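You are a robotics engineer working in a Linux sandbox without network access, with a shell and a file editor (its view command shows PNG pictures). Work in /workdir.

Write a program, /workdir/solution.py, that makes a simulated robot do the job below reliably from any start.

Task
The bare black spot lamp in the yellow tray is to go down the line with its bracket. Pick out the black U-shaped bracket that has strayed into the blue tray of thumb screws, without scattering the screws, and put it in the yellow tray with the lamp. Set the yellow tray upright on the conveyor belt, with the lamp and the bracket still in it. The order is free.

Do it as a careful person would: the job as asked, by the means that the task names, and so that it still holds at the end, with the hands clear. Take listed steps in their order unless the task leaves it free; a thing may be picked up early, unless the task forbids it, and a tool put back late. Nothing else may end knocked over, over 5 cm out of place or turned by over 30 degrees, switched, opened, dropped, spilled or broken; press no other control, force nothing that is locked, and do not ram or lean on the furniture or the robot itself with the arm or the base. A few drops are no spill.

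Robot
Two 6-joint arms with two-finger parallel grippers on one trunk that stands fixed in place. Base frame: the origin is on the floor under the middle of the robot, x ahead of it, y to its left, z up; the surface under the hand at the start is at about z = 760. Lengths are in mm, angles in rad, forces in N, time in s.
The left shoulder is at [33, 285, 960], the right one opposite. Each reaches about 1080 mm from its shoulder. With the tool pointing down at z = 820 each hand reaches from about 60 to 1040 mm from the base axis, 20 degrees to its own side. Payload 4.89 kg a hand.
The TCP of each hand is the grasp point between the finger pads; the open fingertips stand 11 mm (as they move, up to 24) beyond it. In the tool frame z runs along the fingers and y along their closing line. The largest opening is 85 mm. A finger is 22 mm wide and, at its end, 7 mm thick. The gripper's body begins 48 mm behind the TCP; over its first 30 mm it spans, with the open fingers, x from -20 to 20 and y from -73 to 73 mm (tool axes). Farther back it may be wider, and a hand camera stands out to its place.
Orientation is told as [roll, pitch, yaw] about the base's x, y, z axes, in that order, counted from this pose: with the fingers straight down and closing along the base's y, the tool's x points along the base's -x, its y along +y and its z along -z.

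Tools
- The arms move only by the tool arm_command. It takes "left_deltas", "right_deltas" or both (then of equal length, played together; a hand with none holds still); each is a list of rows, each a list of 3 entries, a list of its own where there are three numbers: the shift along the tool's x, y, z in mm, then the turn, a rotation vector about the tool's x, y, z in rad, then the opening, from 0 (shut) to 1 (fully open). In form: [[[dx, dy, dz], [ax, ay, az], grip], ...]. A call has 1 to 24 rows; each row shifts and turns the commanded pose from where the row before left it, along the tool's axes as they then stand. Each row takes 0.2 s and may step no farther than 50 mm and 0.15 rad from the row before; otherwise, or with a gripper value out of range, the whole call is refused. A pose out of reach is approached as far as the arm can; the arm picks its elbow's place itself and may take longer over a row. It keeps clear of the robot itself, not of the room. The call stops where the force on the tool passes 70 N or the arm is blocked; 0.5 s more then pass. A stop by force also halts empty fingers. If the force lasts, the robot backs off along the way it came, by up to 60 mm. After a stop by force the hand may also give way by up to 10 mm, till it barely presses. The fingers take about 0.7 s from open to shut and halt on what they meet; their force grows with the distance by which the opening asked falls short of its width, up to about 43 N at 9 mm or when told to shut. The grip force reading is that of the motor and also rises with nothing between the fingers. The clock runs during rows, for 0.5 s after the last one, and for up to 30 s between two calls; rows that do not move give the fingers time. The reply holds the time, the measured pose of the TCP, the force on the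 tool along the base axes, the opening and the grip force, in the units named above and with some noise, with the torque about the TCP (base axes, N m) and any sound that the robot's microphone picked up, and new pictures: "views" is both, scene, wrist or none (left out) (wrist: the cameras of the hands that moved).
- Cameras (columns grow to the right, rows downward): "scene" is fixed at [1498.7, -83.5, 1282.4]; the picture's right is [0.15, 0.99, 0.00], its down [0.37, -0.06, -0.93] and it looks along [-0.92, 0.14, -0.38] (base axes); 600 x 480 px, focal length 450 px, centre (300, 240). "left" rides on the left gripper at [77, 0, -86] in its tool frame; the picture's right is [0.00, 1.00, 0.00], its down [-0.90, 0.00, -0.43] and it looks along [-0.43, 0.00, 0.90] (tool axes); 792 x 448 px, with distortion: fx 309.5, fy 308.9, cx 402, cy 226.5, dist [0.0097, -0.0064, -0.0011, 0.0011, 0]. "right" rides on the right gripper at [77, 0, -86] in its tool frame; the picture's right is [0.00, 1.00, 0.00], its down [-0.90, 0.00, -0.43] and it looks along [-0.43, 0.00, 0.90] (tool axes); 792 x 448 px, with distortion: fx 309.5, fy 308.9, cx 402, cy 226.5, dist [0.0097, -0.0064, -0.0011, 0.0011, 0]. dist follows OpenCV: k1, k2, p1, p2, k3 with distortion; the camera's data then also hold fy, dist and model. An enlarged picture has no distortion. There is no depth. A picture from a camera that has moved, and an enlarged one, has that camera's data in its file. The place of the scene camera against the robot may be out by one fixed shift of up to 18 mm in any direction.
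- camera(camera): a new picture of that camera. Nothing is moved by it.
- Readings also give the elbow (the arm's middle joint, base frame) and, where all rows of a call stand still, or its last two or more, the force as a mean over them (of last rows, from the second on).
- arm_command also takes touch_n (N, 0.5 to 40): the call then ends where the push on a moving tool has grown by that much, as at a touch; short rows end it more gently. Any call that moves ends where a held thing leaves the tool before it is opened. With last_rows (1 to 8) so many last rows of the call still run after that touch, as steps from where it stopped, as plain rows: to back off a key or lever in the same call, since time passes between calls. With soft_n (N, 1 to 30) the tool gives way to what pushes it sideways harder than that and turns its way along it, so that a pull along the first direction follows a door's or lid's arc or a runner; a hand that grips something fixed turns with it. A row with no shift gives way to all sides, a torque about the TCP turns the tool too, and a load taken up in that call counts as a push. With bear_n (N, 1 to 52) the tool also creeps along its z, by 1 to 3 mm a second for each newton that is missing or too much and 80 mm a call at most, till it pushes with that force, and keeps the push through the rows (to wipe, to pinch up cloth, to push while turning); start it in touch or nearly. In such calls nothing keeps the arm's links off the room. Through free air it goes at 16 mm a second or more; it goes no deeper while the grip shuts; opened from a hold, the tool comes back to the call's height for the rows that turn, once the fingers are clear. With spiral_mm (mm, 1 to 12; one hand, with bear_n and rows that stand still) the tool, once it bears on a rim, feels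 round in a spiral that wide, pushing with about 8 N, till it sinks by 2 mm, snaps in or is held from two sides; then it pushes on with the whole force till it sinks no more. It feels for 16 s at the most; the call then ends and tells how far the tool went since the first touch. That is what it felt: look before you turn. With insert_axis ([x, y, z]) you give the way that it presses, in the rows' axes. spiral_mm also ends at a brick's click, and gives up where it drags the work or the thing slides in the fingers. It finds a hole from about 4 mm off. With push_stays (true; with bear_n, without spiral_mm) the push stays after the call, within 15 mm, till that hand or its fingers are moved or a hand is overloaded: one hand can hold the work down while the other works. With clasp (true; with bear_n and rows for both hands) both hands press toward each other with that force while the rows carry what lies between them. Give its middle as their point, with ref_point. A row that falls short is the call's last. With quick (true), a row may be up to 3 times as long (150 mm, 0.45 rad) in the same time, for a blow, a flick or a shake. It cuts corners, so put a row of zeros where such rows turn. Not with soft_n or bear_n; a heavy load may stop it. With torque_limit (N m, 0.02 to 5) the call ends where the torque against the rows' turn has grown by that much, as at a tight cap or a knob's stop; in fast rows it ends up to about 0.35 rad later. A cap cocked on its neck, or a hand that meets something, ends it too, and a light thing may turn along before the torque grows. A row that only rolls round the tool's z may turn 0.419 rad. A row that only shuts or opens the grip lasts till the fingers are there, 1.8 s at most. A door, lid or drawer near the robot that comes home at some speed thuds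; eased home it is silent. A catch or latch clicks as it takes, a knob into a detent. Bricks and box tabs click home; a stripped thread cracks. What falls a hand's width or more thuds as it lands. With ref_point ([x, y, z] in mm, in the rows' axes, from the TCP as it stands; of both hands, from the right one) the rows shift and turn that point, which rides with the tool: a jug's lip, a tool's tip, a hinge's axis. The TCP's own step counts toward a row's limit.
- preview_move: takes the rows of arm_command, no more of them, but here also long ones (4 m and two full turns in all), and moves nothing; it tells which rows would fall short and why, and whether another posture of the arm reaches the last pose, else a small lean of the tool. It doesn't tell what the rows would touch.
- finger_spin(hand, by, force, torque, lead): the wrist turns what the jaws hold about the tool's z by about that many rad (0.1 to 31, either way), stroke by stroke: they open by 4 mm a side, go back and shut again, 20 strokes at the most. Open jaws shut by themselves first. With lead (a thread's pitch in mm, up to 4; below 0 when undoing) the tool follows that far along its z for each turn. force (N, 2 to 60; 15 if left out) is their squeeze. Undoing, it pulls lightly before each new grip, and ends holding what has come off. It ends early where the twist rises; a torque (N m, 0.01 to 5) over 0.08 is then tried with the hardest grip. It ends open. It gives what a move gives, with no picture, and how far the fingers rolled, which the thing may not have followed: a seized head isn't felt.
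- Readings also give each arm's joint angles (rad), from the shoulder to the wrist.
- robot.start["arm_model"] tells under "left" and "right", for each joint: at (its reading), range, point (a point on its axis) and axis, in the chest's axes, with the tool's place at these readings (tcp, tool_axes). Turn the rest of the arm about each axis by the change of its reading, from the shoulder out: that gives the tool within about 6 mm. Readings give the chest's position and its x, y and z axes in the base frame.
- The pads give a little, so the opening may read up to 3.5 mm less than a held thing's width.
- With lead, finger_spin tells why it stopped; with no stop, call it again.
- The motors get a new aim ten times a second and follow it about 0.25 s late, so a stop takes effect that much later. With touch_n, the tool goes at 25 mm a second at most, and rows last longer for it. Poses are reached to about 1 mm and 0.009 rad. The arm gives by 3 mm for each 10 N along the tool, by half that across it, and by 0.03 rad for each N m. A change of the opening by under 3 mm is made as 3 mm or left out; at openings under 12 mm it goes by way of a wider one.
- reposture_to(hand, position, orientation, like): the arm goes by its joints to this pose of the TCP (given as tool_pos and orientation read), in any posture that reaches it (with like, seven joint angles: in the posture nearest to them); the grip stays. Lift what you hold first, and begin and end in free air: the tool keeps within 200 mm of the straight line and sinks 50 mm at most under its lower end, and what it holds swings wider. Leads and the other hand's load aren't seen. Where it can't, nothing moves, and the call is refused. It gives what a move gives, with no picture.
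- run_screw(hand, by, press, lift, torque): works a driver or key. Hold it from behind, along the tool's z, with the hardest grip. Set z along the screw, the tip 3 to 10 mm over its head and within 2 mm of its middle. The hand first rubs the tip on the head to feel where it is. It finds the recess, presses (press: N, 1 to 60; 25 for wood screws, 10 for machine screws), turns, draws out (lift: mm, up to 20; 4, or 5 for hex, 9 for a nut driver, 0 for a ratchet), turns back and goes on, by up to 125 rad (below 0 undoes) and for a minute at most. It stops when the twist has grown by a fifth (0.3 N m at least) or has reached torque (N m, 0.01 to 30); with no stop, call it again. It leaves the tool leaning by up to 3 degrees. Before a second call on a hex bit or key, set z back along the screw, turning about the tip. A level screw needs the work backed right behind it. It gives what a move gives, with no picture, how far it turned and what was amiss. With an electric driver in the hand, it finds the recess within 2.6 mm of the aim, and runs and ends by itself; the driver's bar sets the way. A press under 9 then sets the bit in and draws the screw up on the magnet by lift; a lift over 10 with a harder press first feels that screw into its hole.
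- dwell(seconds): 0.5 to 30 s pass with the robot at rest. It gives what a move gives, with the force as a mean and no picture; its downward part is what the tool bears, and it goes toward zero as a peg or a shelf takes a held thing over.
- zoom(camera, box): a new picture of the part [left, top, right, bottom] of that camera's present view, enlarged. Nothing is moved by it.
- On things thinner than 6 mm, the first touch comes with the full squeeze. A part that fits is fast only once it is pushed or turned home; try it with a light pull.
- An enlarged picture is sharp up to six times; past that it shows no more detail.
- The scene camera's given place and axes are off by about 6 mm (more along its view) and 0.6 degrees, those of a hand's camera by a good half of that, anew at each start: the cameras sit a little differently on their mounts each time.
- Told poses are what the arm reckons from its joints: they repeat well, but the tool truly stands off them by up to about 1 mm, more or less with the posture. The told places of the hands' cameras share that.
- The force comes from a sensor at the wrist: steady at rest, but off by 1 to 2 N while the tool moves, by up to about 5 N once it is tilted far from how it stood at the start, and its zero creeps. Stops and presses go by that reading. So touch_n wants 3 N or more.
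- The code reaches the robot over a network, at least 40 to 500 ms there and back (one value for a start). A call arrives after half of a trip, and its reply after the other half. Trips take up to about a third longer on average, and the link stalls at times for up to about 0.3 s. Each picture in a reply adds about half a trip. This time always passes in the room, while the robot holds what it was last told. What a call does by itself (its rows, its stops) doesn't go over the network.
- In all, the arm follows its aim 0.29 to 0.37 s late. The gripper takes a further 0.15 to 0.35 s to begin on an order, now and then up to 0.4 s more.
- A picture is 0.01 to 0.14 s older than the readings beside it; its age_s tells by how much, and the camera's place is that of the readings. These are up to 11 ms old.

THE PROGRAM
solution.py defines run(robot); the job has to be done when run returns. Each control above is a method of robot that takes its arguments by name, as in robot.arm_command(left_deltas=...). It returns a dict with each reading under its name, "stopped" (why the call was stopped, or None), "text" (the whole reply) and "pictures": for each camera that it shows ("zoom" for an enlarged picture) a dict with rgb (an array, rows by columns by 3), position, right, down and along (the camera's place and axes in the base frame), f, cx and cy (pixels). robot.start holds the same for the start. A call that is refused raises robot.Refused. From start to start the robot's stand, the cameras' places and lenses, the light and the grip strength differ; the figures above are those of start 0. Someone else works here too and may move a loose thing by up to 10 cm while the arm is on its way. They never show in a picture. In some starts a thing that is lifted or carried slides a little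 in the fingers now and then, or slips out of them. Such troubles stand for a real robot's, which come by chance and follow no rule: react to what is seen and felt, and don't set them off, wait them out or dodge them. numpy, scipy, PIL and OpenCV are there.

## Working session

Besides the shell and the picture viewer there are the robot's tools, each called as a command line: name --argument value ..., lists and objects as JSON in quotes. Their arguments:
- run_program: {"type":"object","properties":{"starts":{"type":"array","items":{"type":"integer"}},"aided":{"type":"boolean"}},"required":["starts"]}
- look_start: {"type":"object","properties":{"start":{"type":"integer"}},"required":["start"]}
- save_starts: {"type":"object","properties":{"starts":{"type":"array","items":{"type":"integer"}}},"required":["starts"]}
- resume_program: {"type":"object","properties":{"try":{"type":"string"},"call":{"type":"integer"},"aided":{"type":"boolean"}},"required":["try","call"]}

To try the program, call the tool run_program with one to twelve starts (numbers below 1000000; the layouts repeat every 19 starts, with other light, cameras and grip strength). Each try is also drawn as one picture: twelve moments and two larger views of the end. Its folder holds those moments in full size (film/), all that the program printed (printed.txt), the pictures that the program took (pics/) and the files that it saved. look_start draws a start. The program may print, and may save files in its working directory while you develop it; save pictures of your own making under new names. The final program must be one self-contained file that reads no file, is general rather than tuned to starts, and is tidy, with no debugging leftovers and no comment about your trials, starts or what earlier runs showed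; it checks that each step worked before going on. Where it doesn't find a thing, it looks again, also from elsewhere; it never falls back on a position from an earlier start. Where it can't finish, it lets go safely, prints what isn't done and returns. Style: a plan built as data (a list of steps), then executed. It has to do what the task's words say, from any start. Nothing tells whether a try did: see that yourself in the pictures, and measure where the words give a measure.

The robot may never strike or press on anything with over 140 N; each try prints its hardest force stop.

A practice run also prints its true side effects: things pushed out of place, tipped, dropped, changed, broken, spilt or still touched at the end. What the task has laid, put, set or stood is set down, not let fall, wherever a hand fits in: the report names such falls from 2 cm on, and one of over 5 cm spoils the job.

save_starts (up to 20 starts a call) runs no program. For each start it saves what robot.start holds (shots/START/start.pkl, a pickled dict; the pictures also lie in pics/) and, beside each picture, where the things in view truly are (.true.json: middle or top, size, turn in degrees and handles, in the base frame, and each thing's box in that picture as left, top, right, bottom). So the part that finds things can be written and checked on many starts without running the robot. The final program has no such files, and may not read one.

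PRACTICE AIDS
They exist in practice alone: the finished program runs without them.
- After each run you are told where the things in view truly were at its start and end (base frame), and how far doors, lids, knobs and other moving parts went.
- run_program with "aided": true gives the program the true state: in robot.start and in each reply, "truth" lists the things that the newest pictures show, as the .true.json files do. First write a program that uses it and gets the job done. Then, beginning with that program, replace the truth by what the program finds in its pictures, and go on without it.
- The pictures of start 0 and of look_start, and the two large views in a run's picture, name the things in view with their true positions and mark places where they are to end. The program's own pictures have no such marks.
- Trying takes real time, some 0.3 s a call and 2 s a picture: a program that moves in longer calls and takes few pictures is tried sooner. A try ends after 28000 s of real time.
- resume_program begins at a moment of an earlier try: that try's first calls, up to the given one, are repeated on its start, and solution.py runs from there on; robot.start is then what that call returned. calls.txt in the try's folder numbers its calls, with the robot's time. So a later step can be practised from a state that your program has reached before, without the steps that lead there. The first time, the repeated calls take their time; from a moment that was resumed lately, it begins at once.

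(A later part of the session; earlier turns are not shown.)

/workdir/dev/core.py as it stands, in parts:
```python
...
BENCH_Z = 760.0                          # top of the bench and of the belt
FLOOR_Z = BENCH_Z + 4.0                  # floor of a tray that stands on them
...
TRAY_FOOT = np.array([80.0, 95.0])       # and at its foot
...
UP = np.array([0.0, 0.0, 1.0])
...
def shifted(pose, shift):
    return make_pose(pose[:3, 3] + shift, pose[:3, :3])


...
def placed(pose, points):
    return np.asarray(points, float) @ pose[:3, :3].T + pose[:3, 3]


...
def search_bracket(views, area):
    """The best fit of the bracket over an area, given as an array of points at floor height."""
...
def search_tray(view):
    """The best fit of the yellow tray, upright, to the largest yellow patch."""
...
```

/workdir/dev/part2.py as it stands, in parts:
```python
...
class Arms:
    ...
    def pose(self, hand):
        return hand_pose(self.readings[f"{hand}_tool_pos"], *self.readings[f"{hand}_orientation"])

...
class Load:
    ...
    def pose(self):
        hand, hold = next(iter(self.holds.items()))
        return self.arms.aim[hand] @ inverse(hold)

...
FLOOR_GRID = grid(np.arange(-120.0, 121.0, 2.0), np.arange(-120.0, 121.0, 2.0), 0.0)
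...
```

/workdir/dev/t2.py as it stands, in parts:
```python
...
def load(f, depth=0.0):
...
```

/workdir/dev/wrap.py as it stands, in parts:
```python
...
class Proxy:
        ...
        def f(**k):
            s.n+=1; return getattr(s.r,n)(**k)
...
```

run_program --starts '[101,102,103,104,105,106,107,108,109,110,111,112]'

```text
start 101: the program ran to its end; ended at 108 s after 48 calls; force stops 0; side effects: none; picture: runs/009_start101/film.png
truly, at the start (base frame, mm): reserve lamp bracket middle [560.0, 230.0, 792.0], turned -90.0 degrees; pass tray middle [630.0, -318.0, 787.0], turned -90.0 degrees; conveyor belt middle [897.0, 400.0, 730.0], turned -90.0 degrees; white lamp wire middle [614.0, -298.0, 796.0]; black lamp wire middle [617.0, -296.0, 795.0]; spot lamp middle [600.0, -350.0, 788.0], turned -90.0 degrees; L-103 lamp plug middle [571.0, -250.0, 768.0], turned 70.0 degrees; thumb screw middle [505.0, 153.0, 777.0], turned 44.0 degrees; thumb screw middle [513.0, 119.0, 780.0], turned -32.0 degrees; thumb screw middle [512.0, 169.0, 782.0], turned 152.0 degrees; thumb screw middle [522.0, 150.0, 772.0], turned -97.0 degrees; thumb screw middle [492.0, 166.0, 779.0], turned 90.0 degrees; thumb screw middle [506.0, 132.0, 772.0], turned -107.0 degrees; thumb screw middle [499.0, 107.0, 776.0], turned -12.0 degrees; thumb screw middle [511.0, 88.0, 779.0], turned 164.0 degrees; thumb screw middle [489.0, 193.0, 771.0], turned 129.0 degrees
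truly, at the end (base frame, mm): reserve lamp bracket middle [935.0, 14.0, 792.0], turned -90.0 degrees; pass tray middle [896.0, -17.0, 787.0], turned -90.0 degrees; conveyor belt middle [897.0, 400.0, 730.0], turned -90.0 degrees; white lamp wire middle [879.0, 3.0, 796.0]; spot lamp middle [866.0, -49.0, 788.0], turned -90.0 degrees; black lamp wire middle [883.0, 5.0, 795.0]; lamp bracket middle [532.0, 669.0, 900.0], turned 85.0 degrees; lamp bracket middle [561.0, 523.0, 899.0], turned -68.0 degrees; L-103 lamp plug middle [837.0, 53.0, 768.0], turned 68.0 degrees; lamp bracket middle [504.0, 651.0, 896.0], turned 83.0 degrees; lamp bracket middle [531.0, 526.0, 893.0], turned -144.0 degrees; lamp bracket middle [504.0, 561.0, 865.0], turned 152.0 degrees; lamp bracket middle [515.0, 616.0, 860.0], turned -24.0 degrees; lamp bracket middle [500.0, 553.0, 837.0], turned -106.0 degrees; lamp bracket middle [613.0, 596.0, 876.0], turned -159.0 degrees; lamp bracket middle [554.0, 613.0, 845.0], turned 24.0 degrees
truly, parts that move: test button slides from 0 (shut) to 4 (open) mm: -0 at the start, -0 to -0 on the way, -0 at the end; tester power switch turns from 0 (shut) to 90 (open) degrees: 0 at the start, 0 to 0 on the way, 0 at the end
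Done: the yellow tray stands on the belt with the lamp and the bracket in it.

start 102: the program ran to its end; ended at 101 s after 48 calls; force stops 0; side effects: none; picture: runs/009_start102/film.png
truly, at the start (base frame, mm): reserve lamp bracket middle [510.0, 180.0, 792.0], turned -90.0 degrees; pass tray middle [580.0, -367.0, 787.0], turned -90.0 degrees; conveyor belt middle [847.0, 350.0, 730.0], turned -90.0 degrees; white lamp wire middle [564.0, -348.0, 796.0]; black lamp wire middle [567.0, -345.0, 795.0]; spot lamp middle [550.0, -400.0, 788.0], turned -90.0 degrees; L-103 lamp plug middle [521.0, -300.0, 768.0], turned 70.0 degrees; thumb screw middle [558.0, 152.0, 777.0], turned -24.0 degrees; thumb screw middle [570.0, 108.0, 771.0], turned 33.0 degrees; screw tray middle [554.0, 71.0, 790.0], turned -92.0 degrees; thumb screw middle [579.0, 159.0, 771.0], turned 111.0 degrees; thumb screw middle [597.0, 127.0, 774.0], turned 37.0 degrees; thumb screw middle [588.0, 100.0, 771.0], turned -138.0 degrees; thumb screw middle [570.0, 140.0, 774.0], turned -64.0 degrees; thumb screw middle [597.0, 88.0, 775.0], turned 120.0 degrees; thumb screw middle [462.0, 119.0, 782.0], turned 152.0 degrees
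truly, at the end (base frame, mm): reserve lamp bracket middle [889.0, 19.0, 792.0], turned -89.0 degrees; pass tray middle [849.0, -17.0, 787.0], turned -90.0 degrees; conveyor belt middle [847.0, 350.0, 730.0], turned -90.0 degrees; white lamp wire middle [832.0, 3.0, 796.0]; black lamp wire middle [835.0, 5.0, 795.0]; spot lamp middle [819.0, -49.0, 788.0], turned -90.0 degrees; lamp bracket middle [482.0, 619.0, 900.0], turned 85.0 degrees; lamp bracket middle [454.0, 601.0, 896.0], turned 83.0 degrees; L-103 lamp plug middle [788.0, 50.0, 768.0], turned 71.0 degrees; lamp bracket middle [511.0, 473.0, 899.0], turned -68.0 degrees; lamp bracket middle [496.0, 643.0, 874.0], turned -99.0 degrees; lamp bracket middle [563.0, 547.0, 876.0], turned -159.0 degrees; lamp bracket middle [481.0, 476.0, 893.0], turned -144.0 degrees; lamp bracket middle [465.0, 567.0, 860.0], turned -24.0 degrees; lamp bracket middle [454.0, 511.0, 865.0], turned 152.0 degrees; lamp bracket middle [504.0, 563.0, 845.0], turned 24.0 degrees
truly, parts that move: test button slides from 0 (shut) to 4 (open) mm: -0 at the start, -0 to -0 on the way, -0 at the end; tester power switch turns from 0 (shut) to 90 (open) degrees: 0 at the start, 0 to 0 on the way, 0 at the end
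Done: the yellow tray stands on the belt with the lamp and the bracket in it.

start 103: the program ran to its end; ended at 108 s after 48 calls; force stops 0; side effects: none; picture: runs/009_start103/film.png
truly, at the start (base frame, mm): reserve lamp bracket middle [510.0, 230.0, 792.0], turned -90.0 degrees; pass tray middle [580.0, -318.0, 787.0], turned -90.0 degrees; conveyor belt middle [847.0, 400.0, 730.0], turned -90.0 degrees; lamp bracket middle [606.0, 471.0, 882.0], turned -136.0 degrees; lamp bracket middle [597.0, 474.0, 866.0], turned -32.0 degrees; lamp bracket middle [603.0, 469.0, 854.0], turned 73.0 degrees; lamp bracket middle [603.0, 489.0, 865.0], turned -110.0 degrees; lamp bracket middle [572.0, 478.0, 859.0], turned 117.0 degrees; lamp bracket middle [520.0, 443.0, 847.0], turned -40.0 degrees; lamp bracket middle [608.0, 545.0, 880.0], turned 24.0 degrees; thumb screw middle [673.0, 275.0, 771.0], turned 91.0 degrees; lamp bracket middle [602.0, 429.0, 811.0], turned 1.0 degrees; thumb screw middle [648.0, 257.0, 774.0], turned 47.0 degrees; lamp bracket middle [575.0, 468.0, 805.0], turned -29.0 degrees; thumb screw middle [660.0, 246.0, 772.0], turned 150.0 degrees; lamp bracket middle [579.0, 554.0, 878.0], turned -171.0 degrees
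truly, at the end (base frame, mm): reserve lamp bracket middle [888.0, 15.0, 792.0], turned -90.0 degrees; pass tray middle [847.0, -18.0, 787.0], turned -90.0 degrees; conveyor belt middle [847.0, 400.0, 730.0], turned -90.0 degrees; white lamp wire middle [831.0, 2.0, 796.0]; black lamp wire middle [834.0, 4.0, 795.0]; spot lamp middle [817.0, -51.0, 788.0], turned -90.0 degrees; lamp bracket middle [511.0, 523.0, 899.0], turned -68.0 degrees; L-103 lamp plug middle [789.0, 51.0, 768.0], turned 68.0 degrees; lamp bracket middle [481.0, 526.0, 893.0], turned -144.0 degrees; lamp bracket middle [563.0, 596.0, 876.0], turned -159.0 degrees; lamp bracket middle [559.0, 570.0, 865.0], turned 101.0 degrees; lamp bracket middle [504.0, 613.0, 845.0], turned 24.0 degrees; lamp bracket middle [557.0, 602.0, 866.0], turned 24.0 degrees; lamp bracket middle [608.0, 545.0, 880.0], turned 24.0 degrees; lamp bracket middle [579.0, 554.0, 878.0], turned -171.0 degrees; lamp bracket middle [588.0, 654.0, 865.0], turned -162.0 degrees
truly, parts that move: test button slides from 0 (shut) to 4 (open) mm: -0 at the start, -0 to -0 on the way, -0 at the end; tester power switch turns from 0 (shut) to 90 (open) degrees: 0 at the start, 0 to 0 on the way, 0 at the end
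Done: the yellow tray stands on the belt with the lamp and the bracket in it.

start 104: the program ran to its end; ended at 104 s after 47 calls; force stops 0; side effects: none; picture: runs/009_start104/film.png
truly, at the start (base frame, mm): reserve lamp bracket middle [560.0, 230.0, 792.0], turned -90.0 degrees; pass tray middle [630.0, -318.0, 787.0], turned -90.0 degrees; conveyor belt middle [897.0, 400.0, 730.0], turned -90.0 degrees; thumb screw middle [608.0, 202.0, 777.0], turned -24.0 degrees; thumb screw middle [629.0, 209.0, 771.0], turned 111.0 degrees; thumb screw middle [647.0, 176.0, 774.0], turned 37.0 degrees; thumb screw middle [620.0, 157.0, 771.0], turned 33.0 degrees; thumb screw middle [659.0, 212.0, 777.0], turned 105.0 degrees; thumb screw middle [620.0, 190.0, 774.0], turned -64.0 degrees; thumb screw middle [640.0, 203.0, 774.0], turned -129.0 degrees; thumb screw middle [638.0, 150.0, 771.0], turned -138.0 degrees; thumb screw middle [647.0, 138.0, 775.0], turned 120.0 degrees; thumb screw middle [676.0, 185.0, 771.0], turned -100.0 degrees; thumb screw middle [679.0, 146.0, 775.0], turned -131.0 degrees; thumb screw middle [666.0, 166.0, 771.0], turned 49.0 degrees; thumb screw middle [637.0, 179.0, 772.0], turned -30.0 degrees
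truly, at the end (base frame, mm): reserve lamp bracket middle [937.0, 10.0, 792.0], turned -91.0 degrees; pass tray middle [897.0, -16.0, 787.0], turned -90.0 degrees; conveyor belt middle [897.0, 400.0, 730.0], turned -90.0 degrees; white lamp wire middle [880.0, 3.0, 796.0]; spot lamp middle [866.0, -50.0, 788.0], turned -91.0 degrees; black lamp wire middle [884.0, 5.0, 795.0]; lamp bracket middle [532.0, 669.0, 900.0], turned 85.0 degrees; lamp bracket middle [561.0, 523.0, 899.0], turned -68.0 degrees; lamp bracket middle [504.0, 651.0, 896.0], turned 83.0 degrees; L-103 lamp plug middle [838.0, 51.0, 768.0], turned 68.0 degrees; lamp bracket middle [531.0, 526.0, 893.0], turned -144.0 degrees; lamp bracket middle [504.0, 561.0, 865.0], turned 152.0 degrees; lamp bracket middle [515.0, 616.0, 860.0], turned -24.0 degrees; lamp bracket middle [500.0, 553.0, 837.0], turned -106.0 degrees; lamp bracket middle [613.0, 596.0, 876.0], turned -159.0 degrees; lamp bracket middle [546.0, 693.0, 874.0], turned -99.0 degrees
truly, parts that move: test button slides from 0 (shut) to 4 (open) mm: -0 at the start, -0 to -0 on the way, -0 at the end; tester power switch turns from 0 (shut) to 90 (open) degrees: 0 at the start, 0 to 0 on the way, 0 at the end
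Done: the yellow tray stands on the belt with the lamp and the bracket in it.

start 105: the program ran to its end; ended at 118 s after 48 calls; force stops 0; side effects: none; picture: runs/009_start105/film.png
truly, at the start (base frame, mm): reserve lamp bracket middle [510.0, 180.0, 792.0], turned -90.0 degrees; pass tray middle [580.0, -368.0, 787.0], turned -90.0 degrees; conveyor belt middle [847.0, 350.0, 730.0], turned -90.0 degrees; thumb screw middle [558.0, 152.0, 777.0], turned -24.0 degrees; thumb screw middle [579.0, 159.0, 771.0], turned 111.0 degrees; thumb screw middle [570.0, 107.0, 771.0], turned 33.0 degrees; thumb screw middle [570.0, 140.0, 774.0], turned -64.0 degrees; thumb screw middle [462.0, 119.0, 782.0], turned 152.0 degrees; thumb screw middle [597.0, 126.0, 774.0], turned 37.0 degrees; thumb screw middle [590.0, 153.0, 774.0], turned -129.0 degrees; thumb screw middle [588.0, 100.0, 771.0], turned -138.0 degrees; thumb screw middle [609.0, 162.0, 777.0], turned 105.0 degrees; screw tray middle [554.0, 70.0, 790.0], turned -92.0 degrees; thumb screw middle [455.0, 103.0, 777.0], turned 44.0 degrees; thumb screw middle [472.0, 100.0, 772.0], turned -97.0 degrees; thumb screw middle [587.0, 129.0, 772.0], turned -30.0 degrees
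truly, at the end (base frame, mm): reserve lamp bracket middle [890.0, -9.0, 792.0], turned -90.0 degrees; pass tray middle [846.0, -12.0, 787.0], turned -90.0 degrees; conveyor belt middle [847.0, 350.0, 730.0], turned -90.0 degrees; white lamp wire middle [830.0, 8.0, 796.0]; black lamp wire middle [833.0, 11.0, 795.0]; spot lamp middle [816.0, -44.0, 788.0], turned -90.0 degrees; lamp bracket middle [482.0, 619.0, 900.0], turned 85.0 degrees; lamp bracket middle [454.0, 601.0, 896.0], turned 83.0 degrees; L-103 lamp plug middle [787.0, 55.0, 768.0], turned 72.0 degrees; lamp bracket middle [511.0, 473.0, 899.0], turned -68.0 degrees; lamp bracket middle [563.0, 546.0, 876.0], turned -159.0 degrees; lamp bracket middle [481.0, 476.0, 893.0], turned -144.0 degrees; lamp bracket middle [454.0, 511.0, 865.0], turned 152.0 degrees; lamp bracket middle [504.0, 563.0, 845.0], turned 24.0 degrees; lamp bracket middle [559.0, 520.0, 865.0], turned 101.0 degrees; lamp bracket middle [456.0, 611.0, 841.0], turned -45.0 degrees
truly, parts that move: test button slides from 0 (shut) to 4 (open) mm: -0 at the start, -0 to -0 on the way, -0 at the end; tester power switch turns from 0 (shut) to 90 (open) degrees: 0 at the start, 0 to 0 on the way, 0 at the end
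Done: the yellow tray stands on the belt with the lamp and the bracket in it.

start 106: the program ran to its end; ended at 113 s after 48 calls; force stops 0; side effects: none; picture: runs/009_start106/film.png
truly, at the start (base frame, mm): reserve lamp bracket middle [510.0, 230.0, 792.0], turned -90.0 degrees; pass tray middle [580.0, -318.0, 787.0], turned -90.0 degrees; conveyor belt middle [847.0, 400.0, 730.0], turned -90.0 degrees; black lamp wire middle [567.0, -296.0, 795.0]; white lamp wire middle [564.0, -298.0, 796.0]; spot lamp middle [550.0, -350.0, 788.0], turned -90.0 degrees; L-104 lamp plug middle [797.0, -257.0, 764.0], turned 104.0 degrees; white lamp wire middle [852.0, -270.0, 792.0]; black lamp wire middle [854.0, -267.0, 791.0]; spot lamp middle [840.0, -310.0, 784.0], turned -104.0 degrees; L-103 lamp plug middle [521.0, -250.0, 768.0], turned 70.0 degrees; thumb screw middle [558.0, 202.0, 777.0], turned -24.0 degrees; thumb screw middle [462.0, 169.0, 782.0], turned 152.0 degrees; thumb screw middle [455.0, 153.0, 777.0], turned 44.0 degrees; thumb screw middle [463.0, 119.0, 780.0], turned -32.0 degrees; thumb screw middle [570.0, 157.0, 771.0], turned 33.0 degrees
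truly, at the end (base frame, mm): reserve lamp bracket middle [886.0, 19.0, 792.0], turned -90.0 degrees; pass tray middle [847.0, -11.0, 787.0], turned -90.0 degrees; conveyor belt middle [847.0, 400.0, 730.0], turned -90.0 degrees; white lamp wire middle [831.0, 8.0, 796.0]; black lamp wire middle [834.0, 10.0, 795.0]; spot lamp middle [816.0, -44.0, 788.0], turned -90.0 degrees; lamp bracket middle [482.0, 669.0, 900.0], turned 85.0 degrees; lamp bracket middle [511.0, 523.0, 899.0], turned -68.0 degrees; L-103 lamp plug middle [787.0, 53.0, 768.0], turned 72.0 degrees; lamp bracket middle [481.0, 526.0, 893.0], turned -144.0 degrees; lamp bracket middle [454.0, 651.0, 896.0], turned 83.0 degrees; lamp bracket middle [563.0, 596.0, 876.0], turned -159.0 degrees; lamp bracket middle [454.0, 561.0, 865.0], turned 152.0 degrees; lamp bracket middle [559.0, 570.0, 865.0], turned 101.0 degrees; lamp bracket middle [465.0, 616.0, 860.0], turned -24.0 degrees; lamp bracket middle [496.0, 693.0, 874.0], turned -99.0 degrees
truly, parts that move: test button slides from 0 (shut) to 4 (open) mm: -0 at the start, -0 to -0 on the way, -0 at the end; tester power switch turns from 0 (shut) to 90 (open) degrees: 0 at the start, 0 to 0 on the way, 0 at the end
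Done: the yellow tray stands on the belt with the lamp and the bracket in it.

start 107: the program ran to its end; ended at 112 s after 50 calls; force stops 0; side effects: none; picture: runs/009_start107/film.png
truly, at the start (base frame, mm): reserve lamp bracket middle [510.0, 180.0, 792.0], turned -90.0 degrees; pass tray middle [580.0, -368.0, 787.0], turned -90.0 degrees; conveyor belt middle [847.0, 350.0, 730.0], turned -90.0 degrees; white lamp wire middle [564.0, -348.0, 796.0]; black lamp wire middle [567.0, -346.0, 795.0]; spot lamp middle [550.0, -400.0, 788.0], turned -90.0 degrees; L-103 lamp plug middle [521.0, -300.0, 768.0], turned 70.0 degrees; lamp bracket middle [520.0, 393.0, 847.0], turned -40.0 degrees; lamp bracket middle [597.0, 424.0, 866.0], turned -32.0 degrees; lamp bracket middle [606.0, 421.0, 882.0], turned -136.0 degrees; thumb screw middle [579.0, 159.0, 771.0], turned 111.0 degrees; thumb screw middle [558.0, 152.0, 777.0], turned -24.0 degrees; thumb screw middle [609.0, 162.0, 777.0], turned 105.0 degrees; lamp bracket middle [469.0, 370.0, 862.0], turned 140.0 degrees; thumb screw middle [590.0, 153.0, 774.0], turned -129.0 degrees; thumb screw middle [597.0, 126.0, 774.0], turned 37.0 degrees
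truly, at the end (base frame, mm): reserve lamp bracket middle [891.0, 22.0, 792.0], turned -90.0 degrees; pass tray middle [851.0, -12.0, 787.0], turned -90.0 degrees; conveyor belt middle [847.0, 350.0, 730.0], turned -90.0 degrees; spot lamp middle [820.0, -44.0, 788.0], turned -90.0 degrees; white lamp wire middle [834.0, 8.0, 796.0]; black lamp wire middle [837.0, 11.0, 795.0]; L-103 lamp plug middle [791.0, 56.0, 768.0], turned 70.0 degrees; black lamp wire middle [854.0, -317.0, 791.0]; white lamp wire middle [852.0, -320.0, 792.0]; lamp bracket middle [511.0, 473.0, 899.0], turned -68.0 degrees; lamp bracket middle [563.0, 546.0, 876.0], turned -159.0 degrees; lamp bracket middle [481.0, 476.0, 893.0], turned -144.0 degrees; L-104 lamp plug middle [797.0, -307.0, 764.0], turned 104.0 degrees; lamp bracket middle [454.0, 511.0, 865.0], turned 152.0 degrees; lamp bracket middle [504.0, 563.0, 845.0], turned 24.0 degrees; lamp bracket middle [559.0, 520.0, 865.0], turned 101.0 degrees
truly, parts that move: test button slides from 0 (shut) to 4 (open) mm: -0 at the start, -0 to -0 on the way, -0 at the end; tester power switch turns from 0 (shut) to 90 (open) degrees: 0 at the start, 0 to 0 on the way, 0 at the end
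Done: the yellow tray stands on the belt with the lamp and the bracket in it.

start 108: the program ran to its end; ended at 98 s after 48 calls; force stops 0; side effects: none; picture: runs/009_start108/film.png
truly, at the start (base frame, mm): reserve lamp bracket middle [510.0, 230.0, 792.0], turned -90.0 degrees; pass tray middle [580.0, -318.0, 787.0], turned -90.0 degrees; conveyor belt middle [847.0, 400.0, 730.0], turned -90.0 degrees; lamp bracket middle [597.0, 474.0, 866.0], turned -32.0 degrees; lamp bracket middle [520.0, 443.0, 847.0], turned -40.0 degrees; lamp bracket middle [606.0, 471.0, 882.0], turned -136.0 degrees; white lamp wire middle [564.0, -298.0, 796.0]; black lamp wire middle [567.0, -296.0, 795.0]; lamp bracket middle [572.0, 478.0, 859.0], turned 117.0 degrees; lamp bracket middle [469.0, 420.0, 862.0], turned 140.0 degrees; L-103 lamp plug middle [521.0, -250.0, 768.0], turned 70.0 degrees; lamp bracket middle [603.0, 469.0, 854.0], turned 73.0 degrees; lamp bracket middle [511.0, 523.0, 899.0], turned -68.0 degrees; lamp bracket middle [603.0, 489.0, 865.0], turned -110.0 degrees; lamp bracket middle [474.0, 448.0, 855.0], turned -135.0 degrees; lamp bracket middle [523.0, 476.0, 851.0], turned 173.0 degrees
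truly, at the end (base frame, mm): reserve lamp bracket middle [888.0, 22.0, 792.0], turned -90.0 degrees; pass tray middle [848.0, -13.0, 787.0], turned -90.0 degrees; conveyor belt middle [847.0, 400.0, 730.0], turned -90.0 degrees; white lamp wire middle [831.0, 8.0, 796.0]; black lamp wire middle [834.0, 10.0, 795.0]; spot lamp middle [817.0, -45.0, 788.0], turned -90.0 degrees; lamp bracket middle [511.0, 523.0, 899.0], turned -68.0 degrees; L-103 lamp plug middle [788.0, 56.0, 768.0], turned 69.0 degrees; lamp bracket middle [481.0, 526.0, 893.0], turned -144.0 degrees; lamp bracket middle [454.0, 651.0, 896.0], turned 83.0 degrees; lamp bracket middle [563.0, 596.0, 876.0], turned -159.0 degrees; lamp bracket middle [454.0, 561.0, 865.0], turned 152.0 degrees; lamp bracket middle [559.0, 570.0, 865.0], turned 101.0 degrees; lamp bracket middle [465.0, 616.0, 860.0], turned -24.0 degrees; lamp bracket middle [504.0, 613.0, 845.0], turned 24.0 degrees; lamp bracket middle [450.0, 553.0, 837.0], turned -106.0 degrees
truly, parts that move: test button slides from 0 (shut) to 4 (open) mm: -0 at the start, -0 to -0 on the way, -0 at the end; tester power switch turns from 0 (shut) to 90 (open) degrees: 0 at the start, 0 to 0 on the way, 0 at the end
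Done: the yellow tray stands on the belt with the lamp and the bracket in it.

start 109: the program ran to its end; ended at 102 s after 48 calls; force stops 0; side effects: none; picture: runs/009_start109/film.png
truly, at the start (base frame, mm): reserve lamp bracket middle [510.0, 230.0, 792.0], turned -90.0 degrees; pass tray middle [580.0, -318.0, 787.0], turned -90.0 degrees; conveyor belt middle [847.0, 400.0, 730.0], turned -90.0 degrees; black lamp wire middle [567.0, -296.0, 795.0]; white lamp wire middle [564.0, -298.0, 796.0]; spot lamp middle [550.0, -350.0, 788.0], turned -90.0 degrees; L-103 lamp plug middle [521.0, -250.0, 768.0], turned 70.0 degrees; lamp bracket middle [520.0, 443.0, 847.0], turned -40.0 degrees; lamp bracket middle [469.0, 420.0, 862.0], turned 140.0 degrees; thumb screw middle [558.0, 202.0, 777.0], turned -24.0 degrees; thumb screw middle [462.0, 169.0, 782.0], turned 152.0 degrees; thumb screw middle [455.0, 153.0, 777.0], turned 44.0 degrees; thumb screw middle [441.0, 246.0, 774.0], turned 36.0 degrees; thumb screw middle [579.0, 209.0, 771.0], turned 111.0 degrees; thumb screw middle [441.0, 230.0, 771.0], turned 144.0 degrees; thumb screw middle [472.0, 150.0, 772.0], turned -97.0 degrees
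truly, at the end (base frame, mm): reserve lamp bracket middle [891.0, 23.0, 792.0], turned -90.0 degrees; pass tray middle [850.0, -12.0, 787.0], turned -90.0 degrees; conveyor belt middle [847.0, 400.0, 730.0], turned -90.0 degrees; white lamp wire middle [834.0, 9.0, 796.0]; black lamp wire middle [837.0, 11.0, 795.0]; spot lamp middle [820.0, -43.0, 788.0], turned -90.0 degrees; lamp bracket middle [511.0, 523.0, 899.0], turned -68.0 degrees; lamp bracket middle [481.0, 526.0, 893.0], turned -144.0 degrees; L-103 lamp plug middle [791.0, 56.0, 768.0], turned 71.0 degrees; lamp bracket middle [563.0, 596.0, 876.0], turned -159.0 degrees; lamp bracket middle [454.0, 561.0, 865.0], turned 152.0 degrees; lamp bracket middle [559.0, 570.0, 865.0], turned 101.0 degrees; lamp bracket middle [465.0, 616.0, 860.0], turned -24.0 degrees; lamp bracket middle [504.0, 613.0, 845.0], turned 24.0 degrees; lamp bracket middle [450.0, 553.0, 837.0], turned -106.0 degrees; lamp bracket middle [496.0, 545.0, 839.0], turned 104.0 degrees
truly, parts that move: test button slides from 0 (shut) to 4 (open) mm: -0 at the start, -0 to -0 on the way, -0 at the end; tester power switch turns from 0 (shut) to 90 (open) degrees: 0 at the start, 0 to 0 on the way, 0 at the end
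Done: the yellow tray stands on the belt with the lamp and the bracket in it.

start 110: the program ran to its end; ended at 102 s after 48 calls; force stops 0; side effects: none; picture: runs/009_start110/film.png
truly, at the start (base frame, mm): reserve lamp bracket middle [510.0, 230.0, 792.0], turned -90.0 degrees; pass tray middle [580.0, -318.0, 787.0], turned -90.0 degrees; conveyor belt middle [847.0, 400.0, 730.0], turned -90.0 degrees; white lamp wire middle [564.0, -298.0, 796.0]; black lamp wire middle [567.0, -296.0, 795.0]; thumb screw middle [558.0, 202.0, 777.0], turned -24.0 degrees; thumb screw middle [462.0, 169.0, 782.0], turned 152.0 degrees; thumb screw middle [455.0, 153.0, 777.0], turned 44.0 degrees; thumb screw middle [579.0, 209.0, 771.0], turned 111.0 degrees; thumb screw middle [570.0, 157.0, 771.0], turned 33.0 degrees; thumb screw middle [472.0, 150.0, 772.0], turned -97.0 degrees; thumb screw middle [570.0, 190.0, 774.0], turned -64.0 degrees; thumb screw middle [463.0, 119.0, 780.0], turned -32.0 degrees; screw tray middle [554.0, 120.0, 790.0], turned -92.0 degrees; spot lamp middle [550.0, -350.0, 788.0], turned -90.0 degrees; thumb screw middle [597.0, 176.0, 774.0], turned 37.0 degrees
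truly, at the end (base frame, mm): reserve lamp bracket middle [891.0, -10.0, 792.0], turned -90.0 degrees; pass tray middle [846.0, -13.0, 787.0], turned -90.0 degrees; conveyor belt middle [847.0, 400.0, 730.0], turned -90.0 degrees; white lamp wire middle [828.0, 7.0, 796.0]; black lamp wire middle [831.0, 9.0, 795.0]; spot lamp middle [816.0, -45.0, 788.0], turned -90.0 degrees; lamp bracket middle [511.0, 523.0, 899.0], turned -68.0 degrees; L-103 lamp plug middle [783.0, 53.0, 768.0], turned 73.0 degrees; lamp bracket middle [481.0, 526.0, 893.0], turned -144.0 degrees; lamp bracket middle [563.0, 596.0, 876.0], turned -159.0 degrees; lamp bracket middle [454.0, 561.0, 865.0], turned 152.0 degrees; lamp bracket middle [559.0, 570.0, 865.0], turned 101.0 degrees; lamp bracket middle [450.0, 553.0, 837.0], turned -106.0 degrees; lamp bracket middle [496.0, 545.0, 839.0], turned 104.0 degrees; lamp bracket middle [557.0, 602.0, 866.0], turned 24.0 degrees; lamp bracket middle [608.0, 545.0, 880.0], turned 24.0 degrees
truly, parts that move: test button slides from 0 (shut) to 4 (open) mm: -0 at the start, -0 to -0 on the way, -0 at the end; tester power switch turns from 0 (shut) to 90 (open) degrees: 0 at the start, 0 to 0 on the way, 0 at the end
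Done: the yellow tray stands on the belt with the lamp and the bracket in it.

start 111: the program ran to its end; ended at 98 s after 48 calls; force stops 0; side effects: none; picture: runs/009_start111/film.png
truly, at the start (base frame, mm): reserve lamp bracket middle [510.0, 230.0, 792.0], turned -90.0 degrees; pass tray middle [580.0, -318.0, 787.0], turned -90.0 degrees; conveyor belt middle [847.0, 400.0, 730.0], turned -90.0 degrees; thumb screw middle [648.0, 257.0, 774.0], turned 47.0 degrees; thumb screw middle [650.0, 218.0, 775.0], turned 117.0 degrees; thumb screw middle [673.0, 275.0, 771.0], turned 91.0 degrees; thumb screw middle [641.0, 218.0, 774.0], turned 110.0 degrees; thumb screw middle [660.0, 246.0, 772.0], turned 150.0 degrees; thumb screw middle [609.0, 212.0, 777.0], turned 105.0 degrees; thumb screw middle [668.0, 204.0, 774.0], turned -5.0 degrees; lamp bracket middle [597.0, 474.0, 866.0], turned -32.0 degrees; thumb screw middle [643.0, 185.0, 774.0], turned -65.0 degrees; thumb screw middle [676.0, 188.0, 777.0], turned 127.0 degrees; thumb screw middle [625.0, 202.0, 774.0], turned 133.0 degrees; thumb screw middle [626.0, 185.0, 771.0], turned -100.0 degrees; thumb screw middle [647.0, 199.0, 772.0], turned 4.0 degrees
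truly, at the end (base frame, mm): reserve lamp bracket middle [889.0, 21.0, 792.0], turned -90.0 degrees; pass tray middle [848.0, -11.0, 787.0], turned -90.0 degrees; conveyor belt middle [847.0, 400.0, 730.0], turned -90.0 degrees; white lamp wire middle [832.0, 8.0, 796.0]; black lamp wire middle [835.0, 10.0, 795.0]; spot lamp middle [818.0, -44.0, 788.0], turned -90.0 degrees; lamp bracket middle [482.0, 669.0, 900.0], turned 85.0 degrees; lamp bracket middle [511.0, 523.0, 899.0], turned -68.0 degrees; L-103 lamp plug middle [789.0, 55.0, 768.0], turned 71.0 degrees; lamp bracket middle [481.0, 526.0, 893.0], turned -144.0 degrees; lamp bracket middle [454.0, 651.0, 896.0], turned 83.0 degrees; lamp bracket middle [563.0, 596.0, 876.0], turned -159.0 degrees; lamp bracket middle [454.0, 561.0, 865.0], turned 152.0 degrees; lamp bracket middle [559.0, 570.0, 865.0], turned 101.0 degrees; lamp bracket middle [465.0, 616.0, 860.0], turned -24.0 degrees; lamp bracket middle [496.0, 693.0, 874.0], turned -99.0 degrees
truly, parts that move: test button slides from 0 (shut) to 4 (open) mm: -0 at the start, -0 to -0 on the way, -0 at the end; tester power switch turns from 0 (shut) to 90 (open) degrees: 0 at the start, 0 to 0 on the way, 0 at the end
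Done: the yellow tray stands on the belt with the lamp and the bracket in it.

start 112: the program ran to its end; ended at 101 s after 48 calls; force stops 0; side effects: none; picture: runs/009_start112/film.png
truly, at the start (base frame, mm): reserve lamp bracket middle [510.0, 230.0, 792.0], turned -90.0 degrees; pass tray middle [580.0, -318.0, 787.0], turned -90.0 degrees; conveyor belt middle [847.0, 400.0, 730.0], turned -90.0 degrees; lamp bracket middle [520.0, 443.0, 847.0], turned -40.0 degrees; lamp bracket middle [597.0, 474.0, 866.0], turned -32.0 degrees; white lamp wire middle [564.0, -298.0, 796.0]; black lamp wire middle [567.0, -296.0, 795.0]; lamp bracket middle [606.0, 471.0, 882.0], turned -136.0 degrees; lamp bracket middle [469.0, 420.0, 862.0], turned 140.0 degrees; spot lamp middle [550.0, -350.0, 788.0], turned -90.0 degrees; lamp bracket middle [572.0, 478.0, 859.0], turned 117.0 degrees; thumb screw middle [579.0, 209.0, 771.0], turned 111.0 degrees; thumb screw middle [558.0, 202.0, 777.0], turned -24.0 degrees; lamp bracket middle [603.0, 469.0, 854.0], turned 73.0 degrees; thumb screw middle [609.0, 212.0, 777.0], turned 105.0 degrees; thumb screw middle [648.0, 257.0, 774.0], turned 47.0 degrees
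truly, at the end (base frame, mm): reserve lamp bracket middle [891.0, 19.0, 792.0], turned -90.0 degrees; pass tray middle [850.0, -12.0, 787.0], turned -90.0 degrees; conveyor belt middle [847.0, 400.0, 730.0], turned -90.0 degrees; white lamp wire middle [834.0, 8.0, 796.0]; black lamp wire middle [837.0, 10.0, 795.0]; spot lamp middle [819.0, -45.0, 788.0], turned -90.0 degrees; lamp bracket middle [511.0, 523.0, 899.0], turned -68.0 degrees; lamp bracket middle [481.0, 526.0, 893.0], turned -144.0 degrees; L-103 lamp plug middle [793.0, 57.0, 768.0], turned 67.0 degrees; lamp bracket middle [563.0, 596.0, 876.0], turned -159.0 degrees; lamp bracket middle [454.0, 561.0, 865.0], turned 152.0 degrees; lamp bracket middle [559.0, 570.0, 865.0], turned 101.0 degrees; lamp bracket middle [504.0, 613.0, 845.0], turned 24.0 degrees; lamp bracket middle [450.0, 553.0, 837.0], turned -106.0 degrees; lamp bracket middle [496.0, 545.0, 839.0], turned 104.0 degrees; lamp bracket middle [557.0, 602.0, 866.0], turned 24.0 degrees
truly, parts that move: test button slides from 0 (shut) to 4 (open) mm: -0 at the start, -0 to -0 on the way, -0 at the end; tester power switch turns from 0 (shut) to 90 (open) degrees: 0 at the start, 0 to 0 on the way, 0 at the end
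Done: the yellow tray stands on the belt with the lamp and the bracket in it.
```

```bash
cd /workdir; for d in runs/009_start*; do echo "$(basename $d) $(grep FIT $d/log.txt | awk '{printf "%s ", $3}') | $(grep stopped $d/log.txt | sed -E 's/.*t [0-9.]+ \[[^,]*, [^,]*, ([0-9.]+)\].*gap ([0-9.]+) ([0-9.]+).*/\1(\2,\3)/' | tr '\n' ' ')"; done; grep -h TEXT runs/009_start*/log.txt | grep -v "joints allow" | sort | uniq -c
```

```text
009_start101 0.91 0.92 0.75 0.73 0.79 0.85 0.93 0.95 0.91 0.68 0.76 0.72 0.95 0.62  | 812.3(1.2,19.3) 807.3(8.4,25.4) 808.7(8.4,25.7) 
009_start102 0.90 0.93 0.78 0.76 0.82 0.83 0.82 0.95 0.93 0.69 0.83 0.79 0.97 0.66  | 812.1(1.2,29.6) 808.4(8.4,35.4) 807.8(8.4,36.0) 
009_start103 0.86 0.91 0.75 0.71 0.79 0.79 0.81 0.92 0.91 0.68 0.69 0.71 0.96 0.60  | 812.0(1.2,26.0) 807.9(8.4,32.9) 807.4(8.4,33.0) 
009_start104 0.89 0.91 0.73 0.72 0.77 0.80 0.82 0.93 0.92 0.65 0.78 0.84 0.95 0.58  | 826.9(1.2,30.5) 807.8(8.3,36.9) 808.4(8.3,36.8) 
009_start105 0.91 0.92 0.76 0.74 0.81 0.82 0.89 0.94 0.91 0.76 0.74 0.74 0.96 0.69  | 812.8(1.4,30.2) 808.5(8.5,37.6) 808.5(8.5,37.8) 
009_start106 0.88 0.90 0.72 0.71 0.75 0.78 0.91 0.94 0.91 0.70 0.72 0.76 0.95 0.61  | 817.0(1.2,20.1) 807.8(8.5,26.6) 806.2(8.5,26.9) 
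009_start107 0.87 0.91 0.70 0.69 0.74 0.77 0.77 0.93 0.93 0.64 0.70 0.65 0.94 0.55 0.59  | 818.4(1.3,30.1) 806.7(8.4,37.0) 804.5(8.4,36.8) 
009_start108 0.85 0.93 0.71 0.70 0.73 0.79 0.79 0.93 0.92 0.66 0.84 0.85 0.94 0.58  | 819.3(1.3,28.7) 805.7(8.4,36.2) 805.1(8.4,35.5) 
009_start109 0.87 0.92 0.78 0.75 0.80 0.79 0.75 0.94 0.91 0.69 0.90 0.91 0.96 0.66  | 812.3(1.1,34.4) 806.5(8.4,40.9) 807.9(8.4,41.4) 
009_start110 0.85 0.91 0.75 0.74 0.80 0.81 0.90 0.94 0.91 0.71 0.80 0.85 0.95 0.65  | 813.0(1.1,18.2) 807.6(8.3,25.1) 807.1(8.3,24.8) 
009_start111 0.88 0.91 0.80 0.79 0.83 0.82 0.87 0.93 0.92 0.75 0.82 0.86 0.97 0.71  | 812.6(1.3,33.0) 807.0(8.4,40.5) 807.9(8.4,40.0) 
009_start112 0.86 0.92 0.76 0.73 0.77 0.79 0.75 0.93 0.93 0.74 0.83 0.74 0.95 0.61  | 812.8(1.3,26.0) 808.7(8.3,32.4) 807.9(8.3,33.0) 
```

View /workdir/runs/009_start101/film.png

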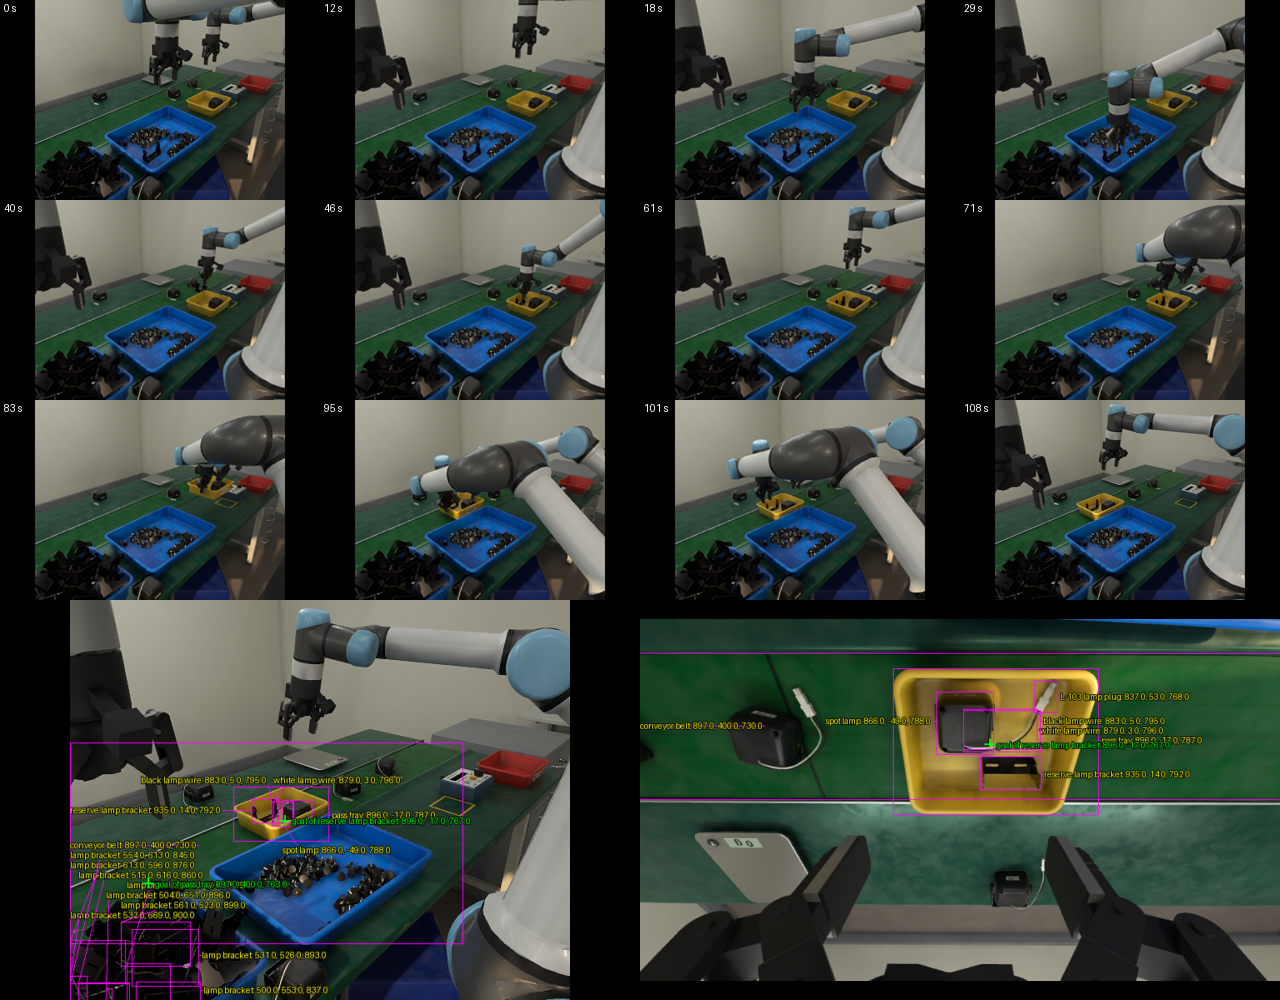

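```bash
cd /workdir && cat > dev/t5.py <<'EOF'
import sys; sys.path.insert(0,'dev')
from t2 import *
for run in sorted(glob.glob('runs/009_start*')):
    out=[]
    fs=sorted(glob.glob(run+'/c0*_right.pkl'))
    for fn in (fs[1],fs[9],fs[-1]):
        v,T=load(fn); f=search_tray(v); depth=(BENCH_Z-f.pose[2,3])/v.axes[2][2]
        v,T=load(fn,depth); tray=shifted(f.pose,depth*v.axes[2])
        inside = placed(tray, FLOOR_GRID[::2, ::2] + UP * (FLOOR_Z - BENCH_Z))
        inside = inside[np.all(abs(FLOOR_GRID[::2, ::2, :2]) < TRAY_FOOT, axis=-1)]
        b=search_bracket([v],inside)
        out.append('%s %.2f %s'%(fn[-14:-10],b.score,np.round(b.pose[:3,3]-tray[:3,3]) if b.pose is not None else None))
    print(run,out)
EOF
python3 dev/t5.py
```

```text
runs/009_start101 ['c005 0.46 [-47. -56.  42.]', 'c029 0.69 [40. 30.  4.]', 'c048 0.62 [40. 29.  4.]']
runs/009_start102 ['c005 0.47 [-45. -57.  42.]', 'c029 0.69 [41. 35.  4.]', 'c048 0.66 [41. 35.  4.]']
runs/009_start103 ['c005 0.44 [-45. -57.  42.]', 'c029 0.68 [42. 33.  4.]', 'c048 0.60 [42. 32.  4.]']
runs/009_start104 ['c005 0.47 [-47. -56.  42.]', 'c028 0.65 [40. 26.  4.]', 'c047 0.59 [40. 25.  4.]']
runs/009_start105 ['c005 0.41 [ -8. -17.  42.]', 'c029 0.76 [44.  2.  4.]', 'c048 0.69 [44.  2.  4.]']
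runs/009_start106 ['c005 0.45 [-46. -56.  42.]', 'c029 0.70 [40. 30.  4.]', 'c048 0.60 [42. 30.  4.]']
runs/009_start107 ['c005 0.49 [-45. -56.  42.]', 'c029 0.66 [41. 34.  4.]', 'c050 0.64 [42. 33.  4.]']
runs/009_start108 ['c005 0.44 [-46. -56.  42.]', 'c029 0.69 [41. 34.  4.]', 'c048 0.59 [41. 33.  4.]']
runs/009_start109 ['c005 0.44 [-46. -56.  42.]', 'c029 0.69 [41. 35.  4.]', 'c048 0.64 [42. 34.  4.]']
runs/009_start110 ['c005 0.41 [ -9. -16.  42.]', 'c029 0.72 [45.  2.  4.]', 'c048 0.63 [46.  2.  4.]']
runs/009_start111 ['c005 0.41 [ -9. -35.  42.]', 'c029 0.75 [40. 32.  4.]', 'c048 0.72 [41. 32.  4.]']
runs/009_start112 ['c005 0.43 [ -9. -15.  42.]', 'c029 0.74 [41. 31.  4.]', 'c048 0.61 [42. 30.  4.]']
```

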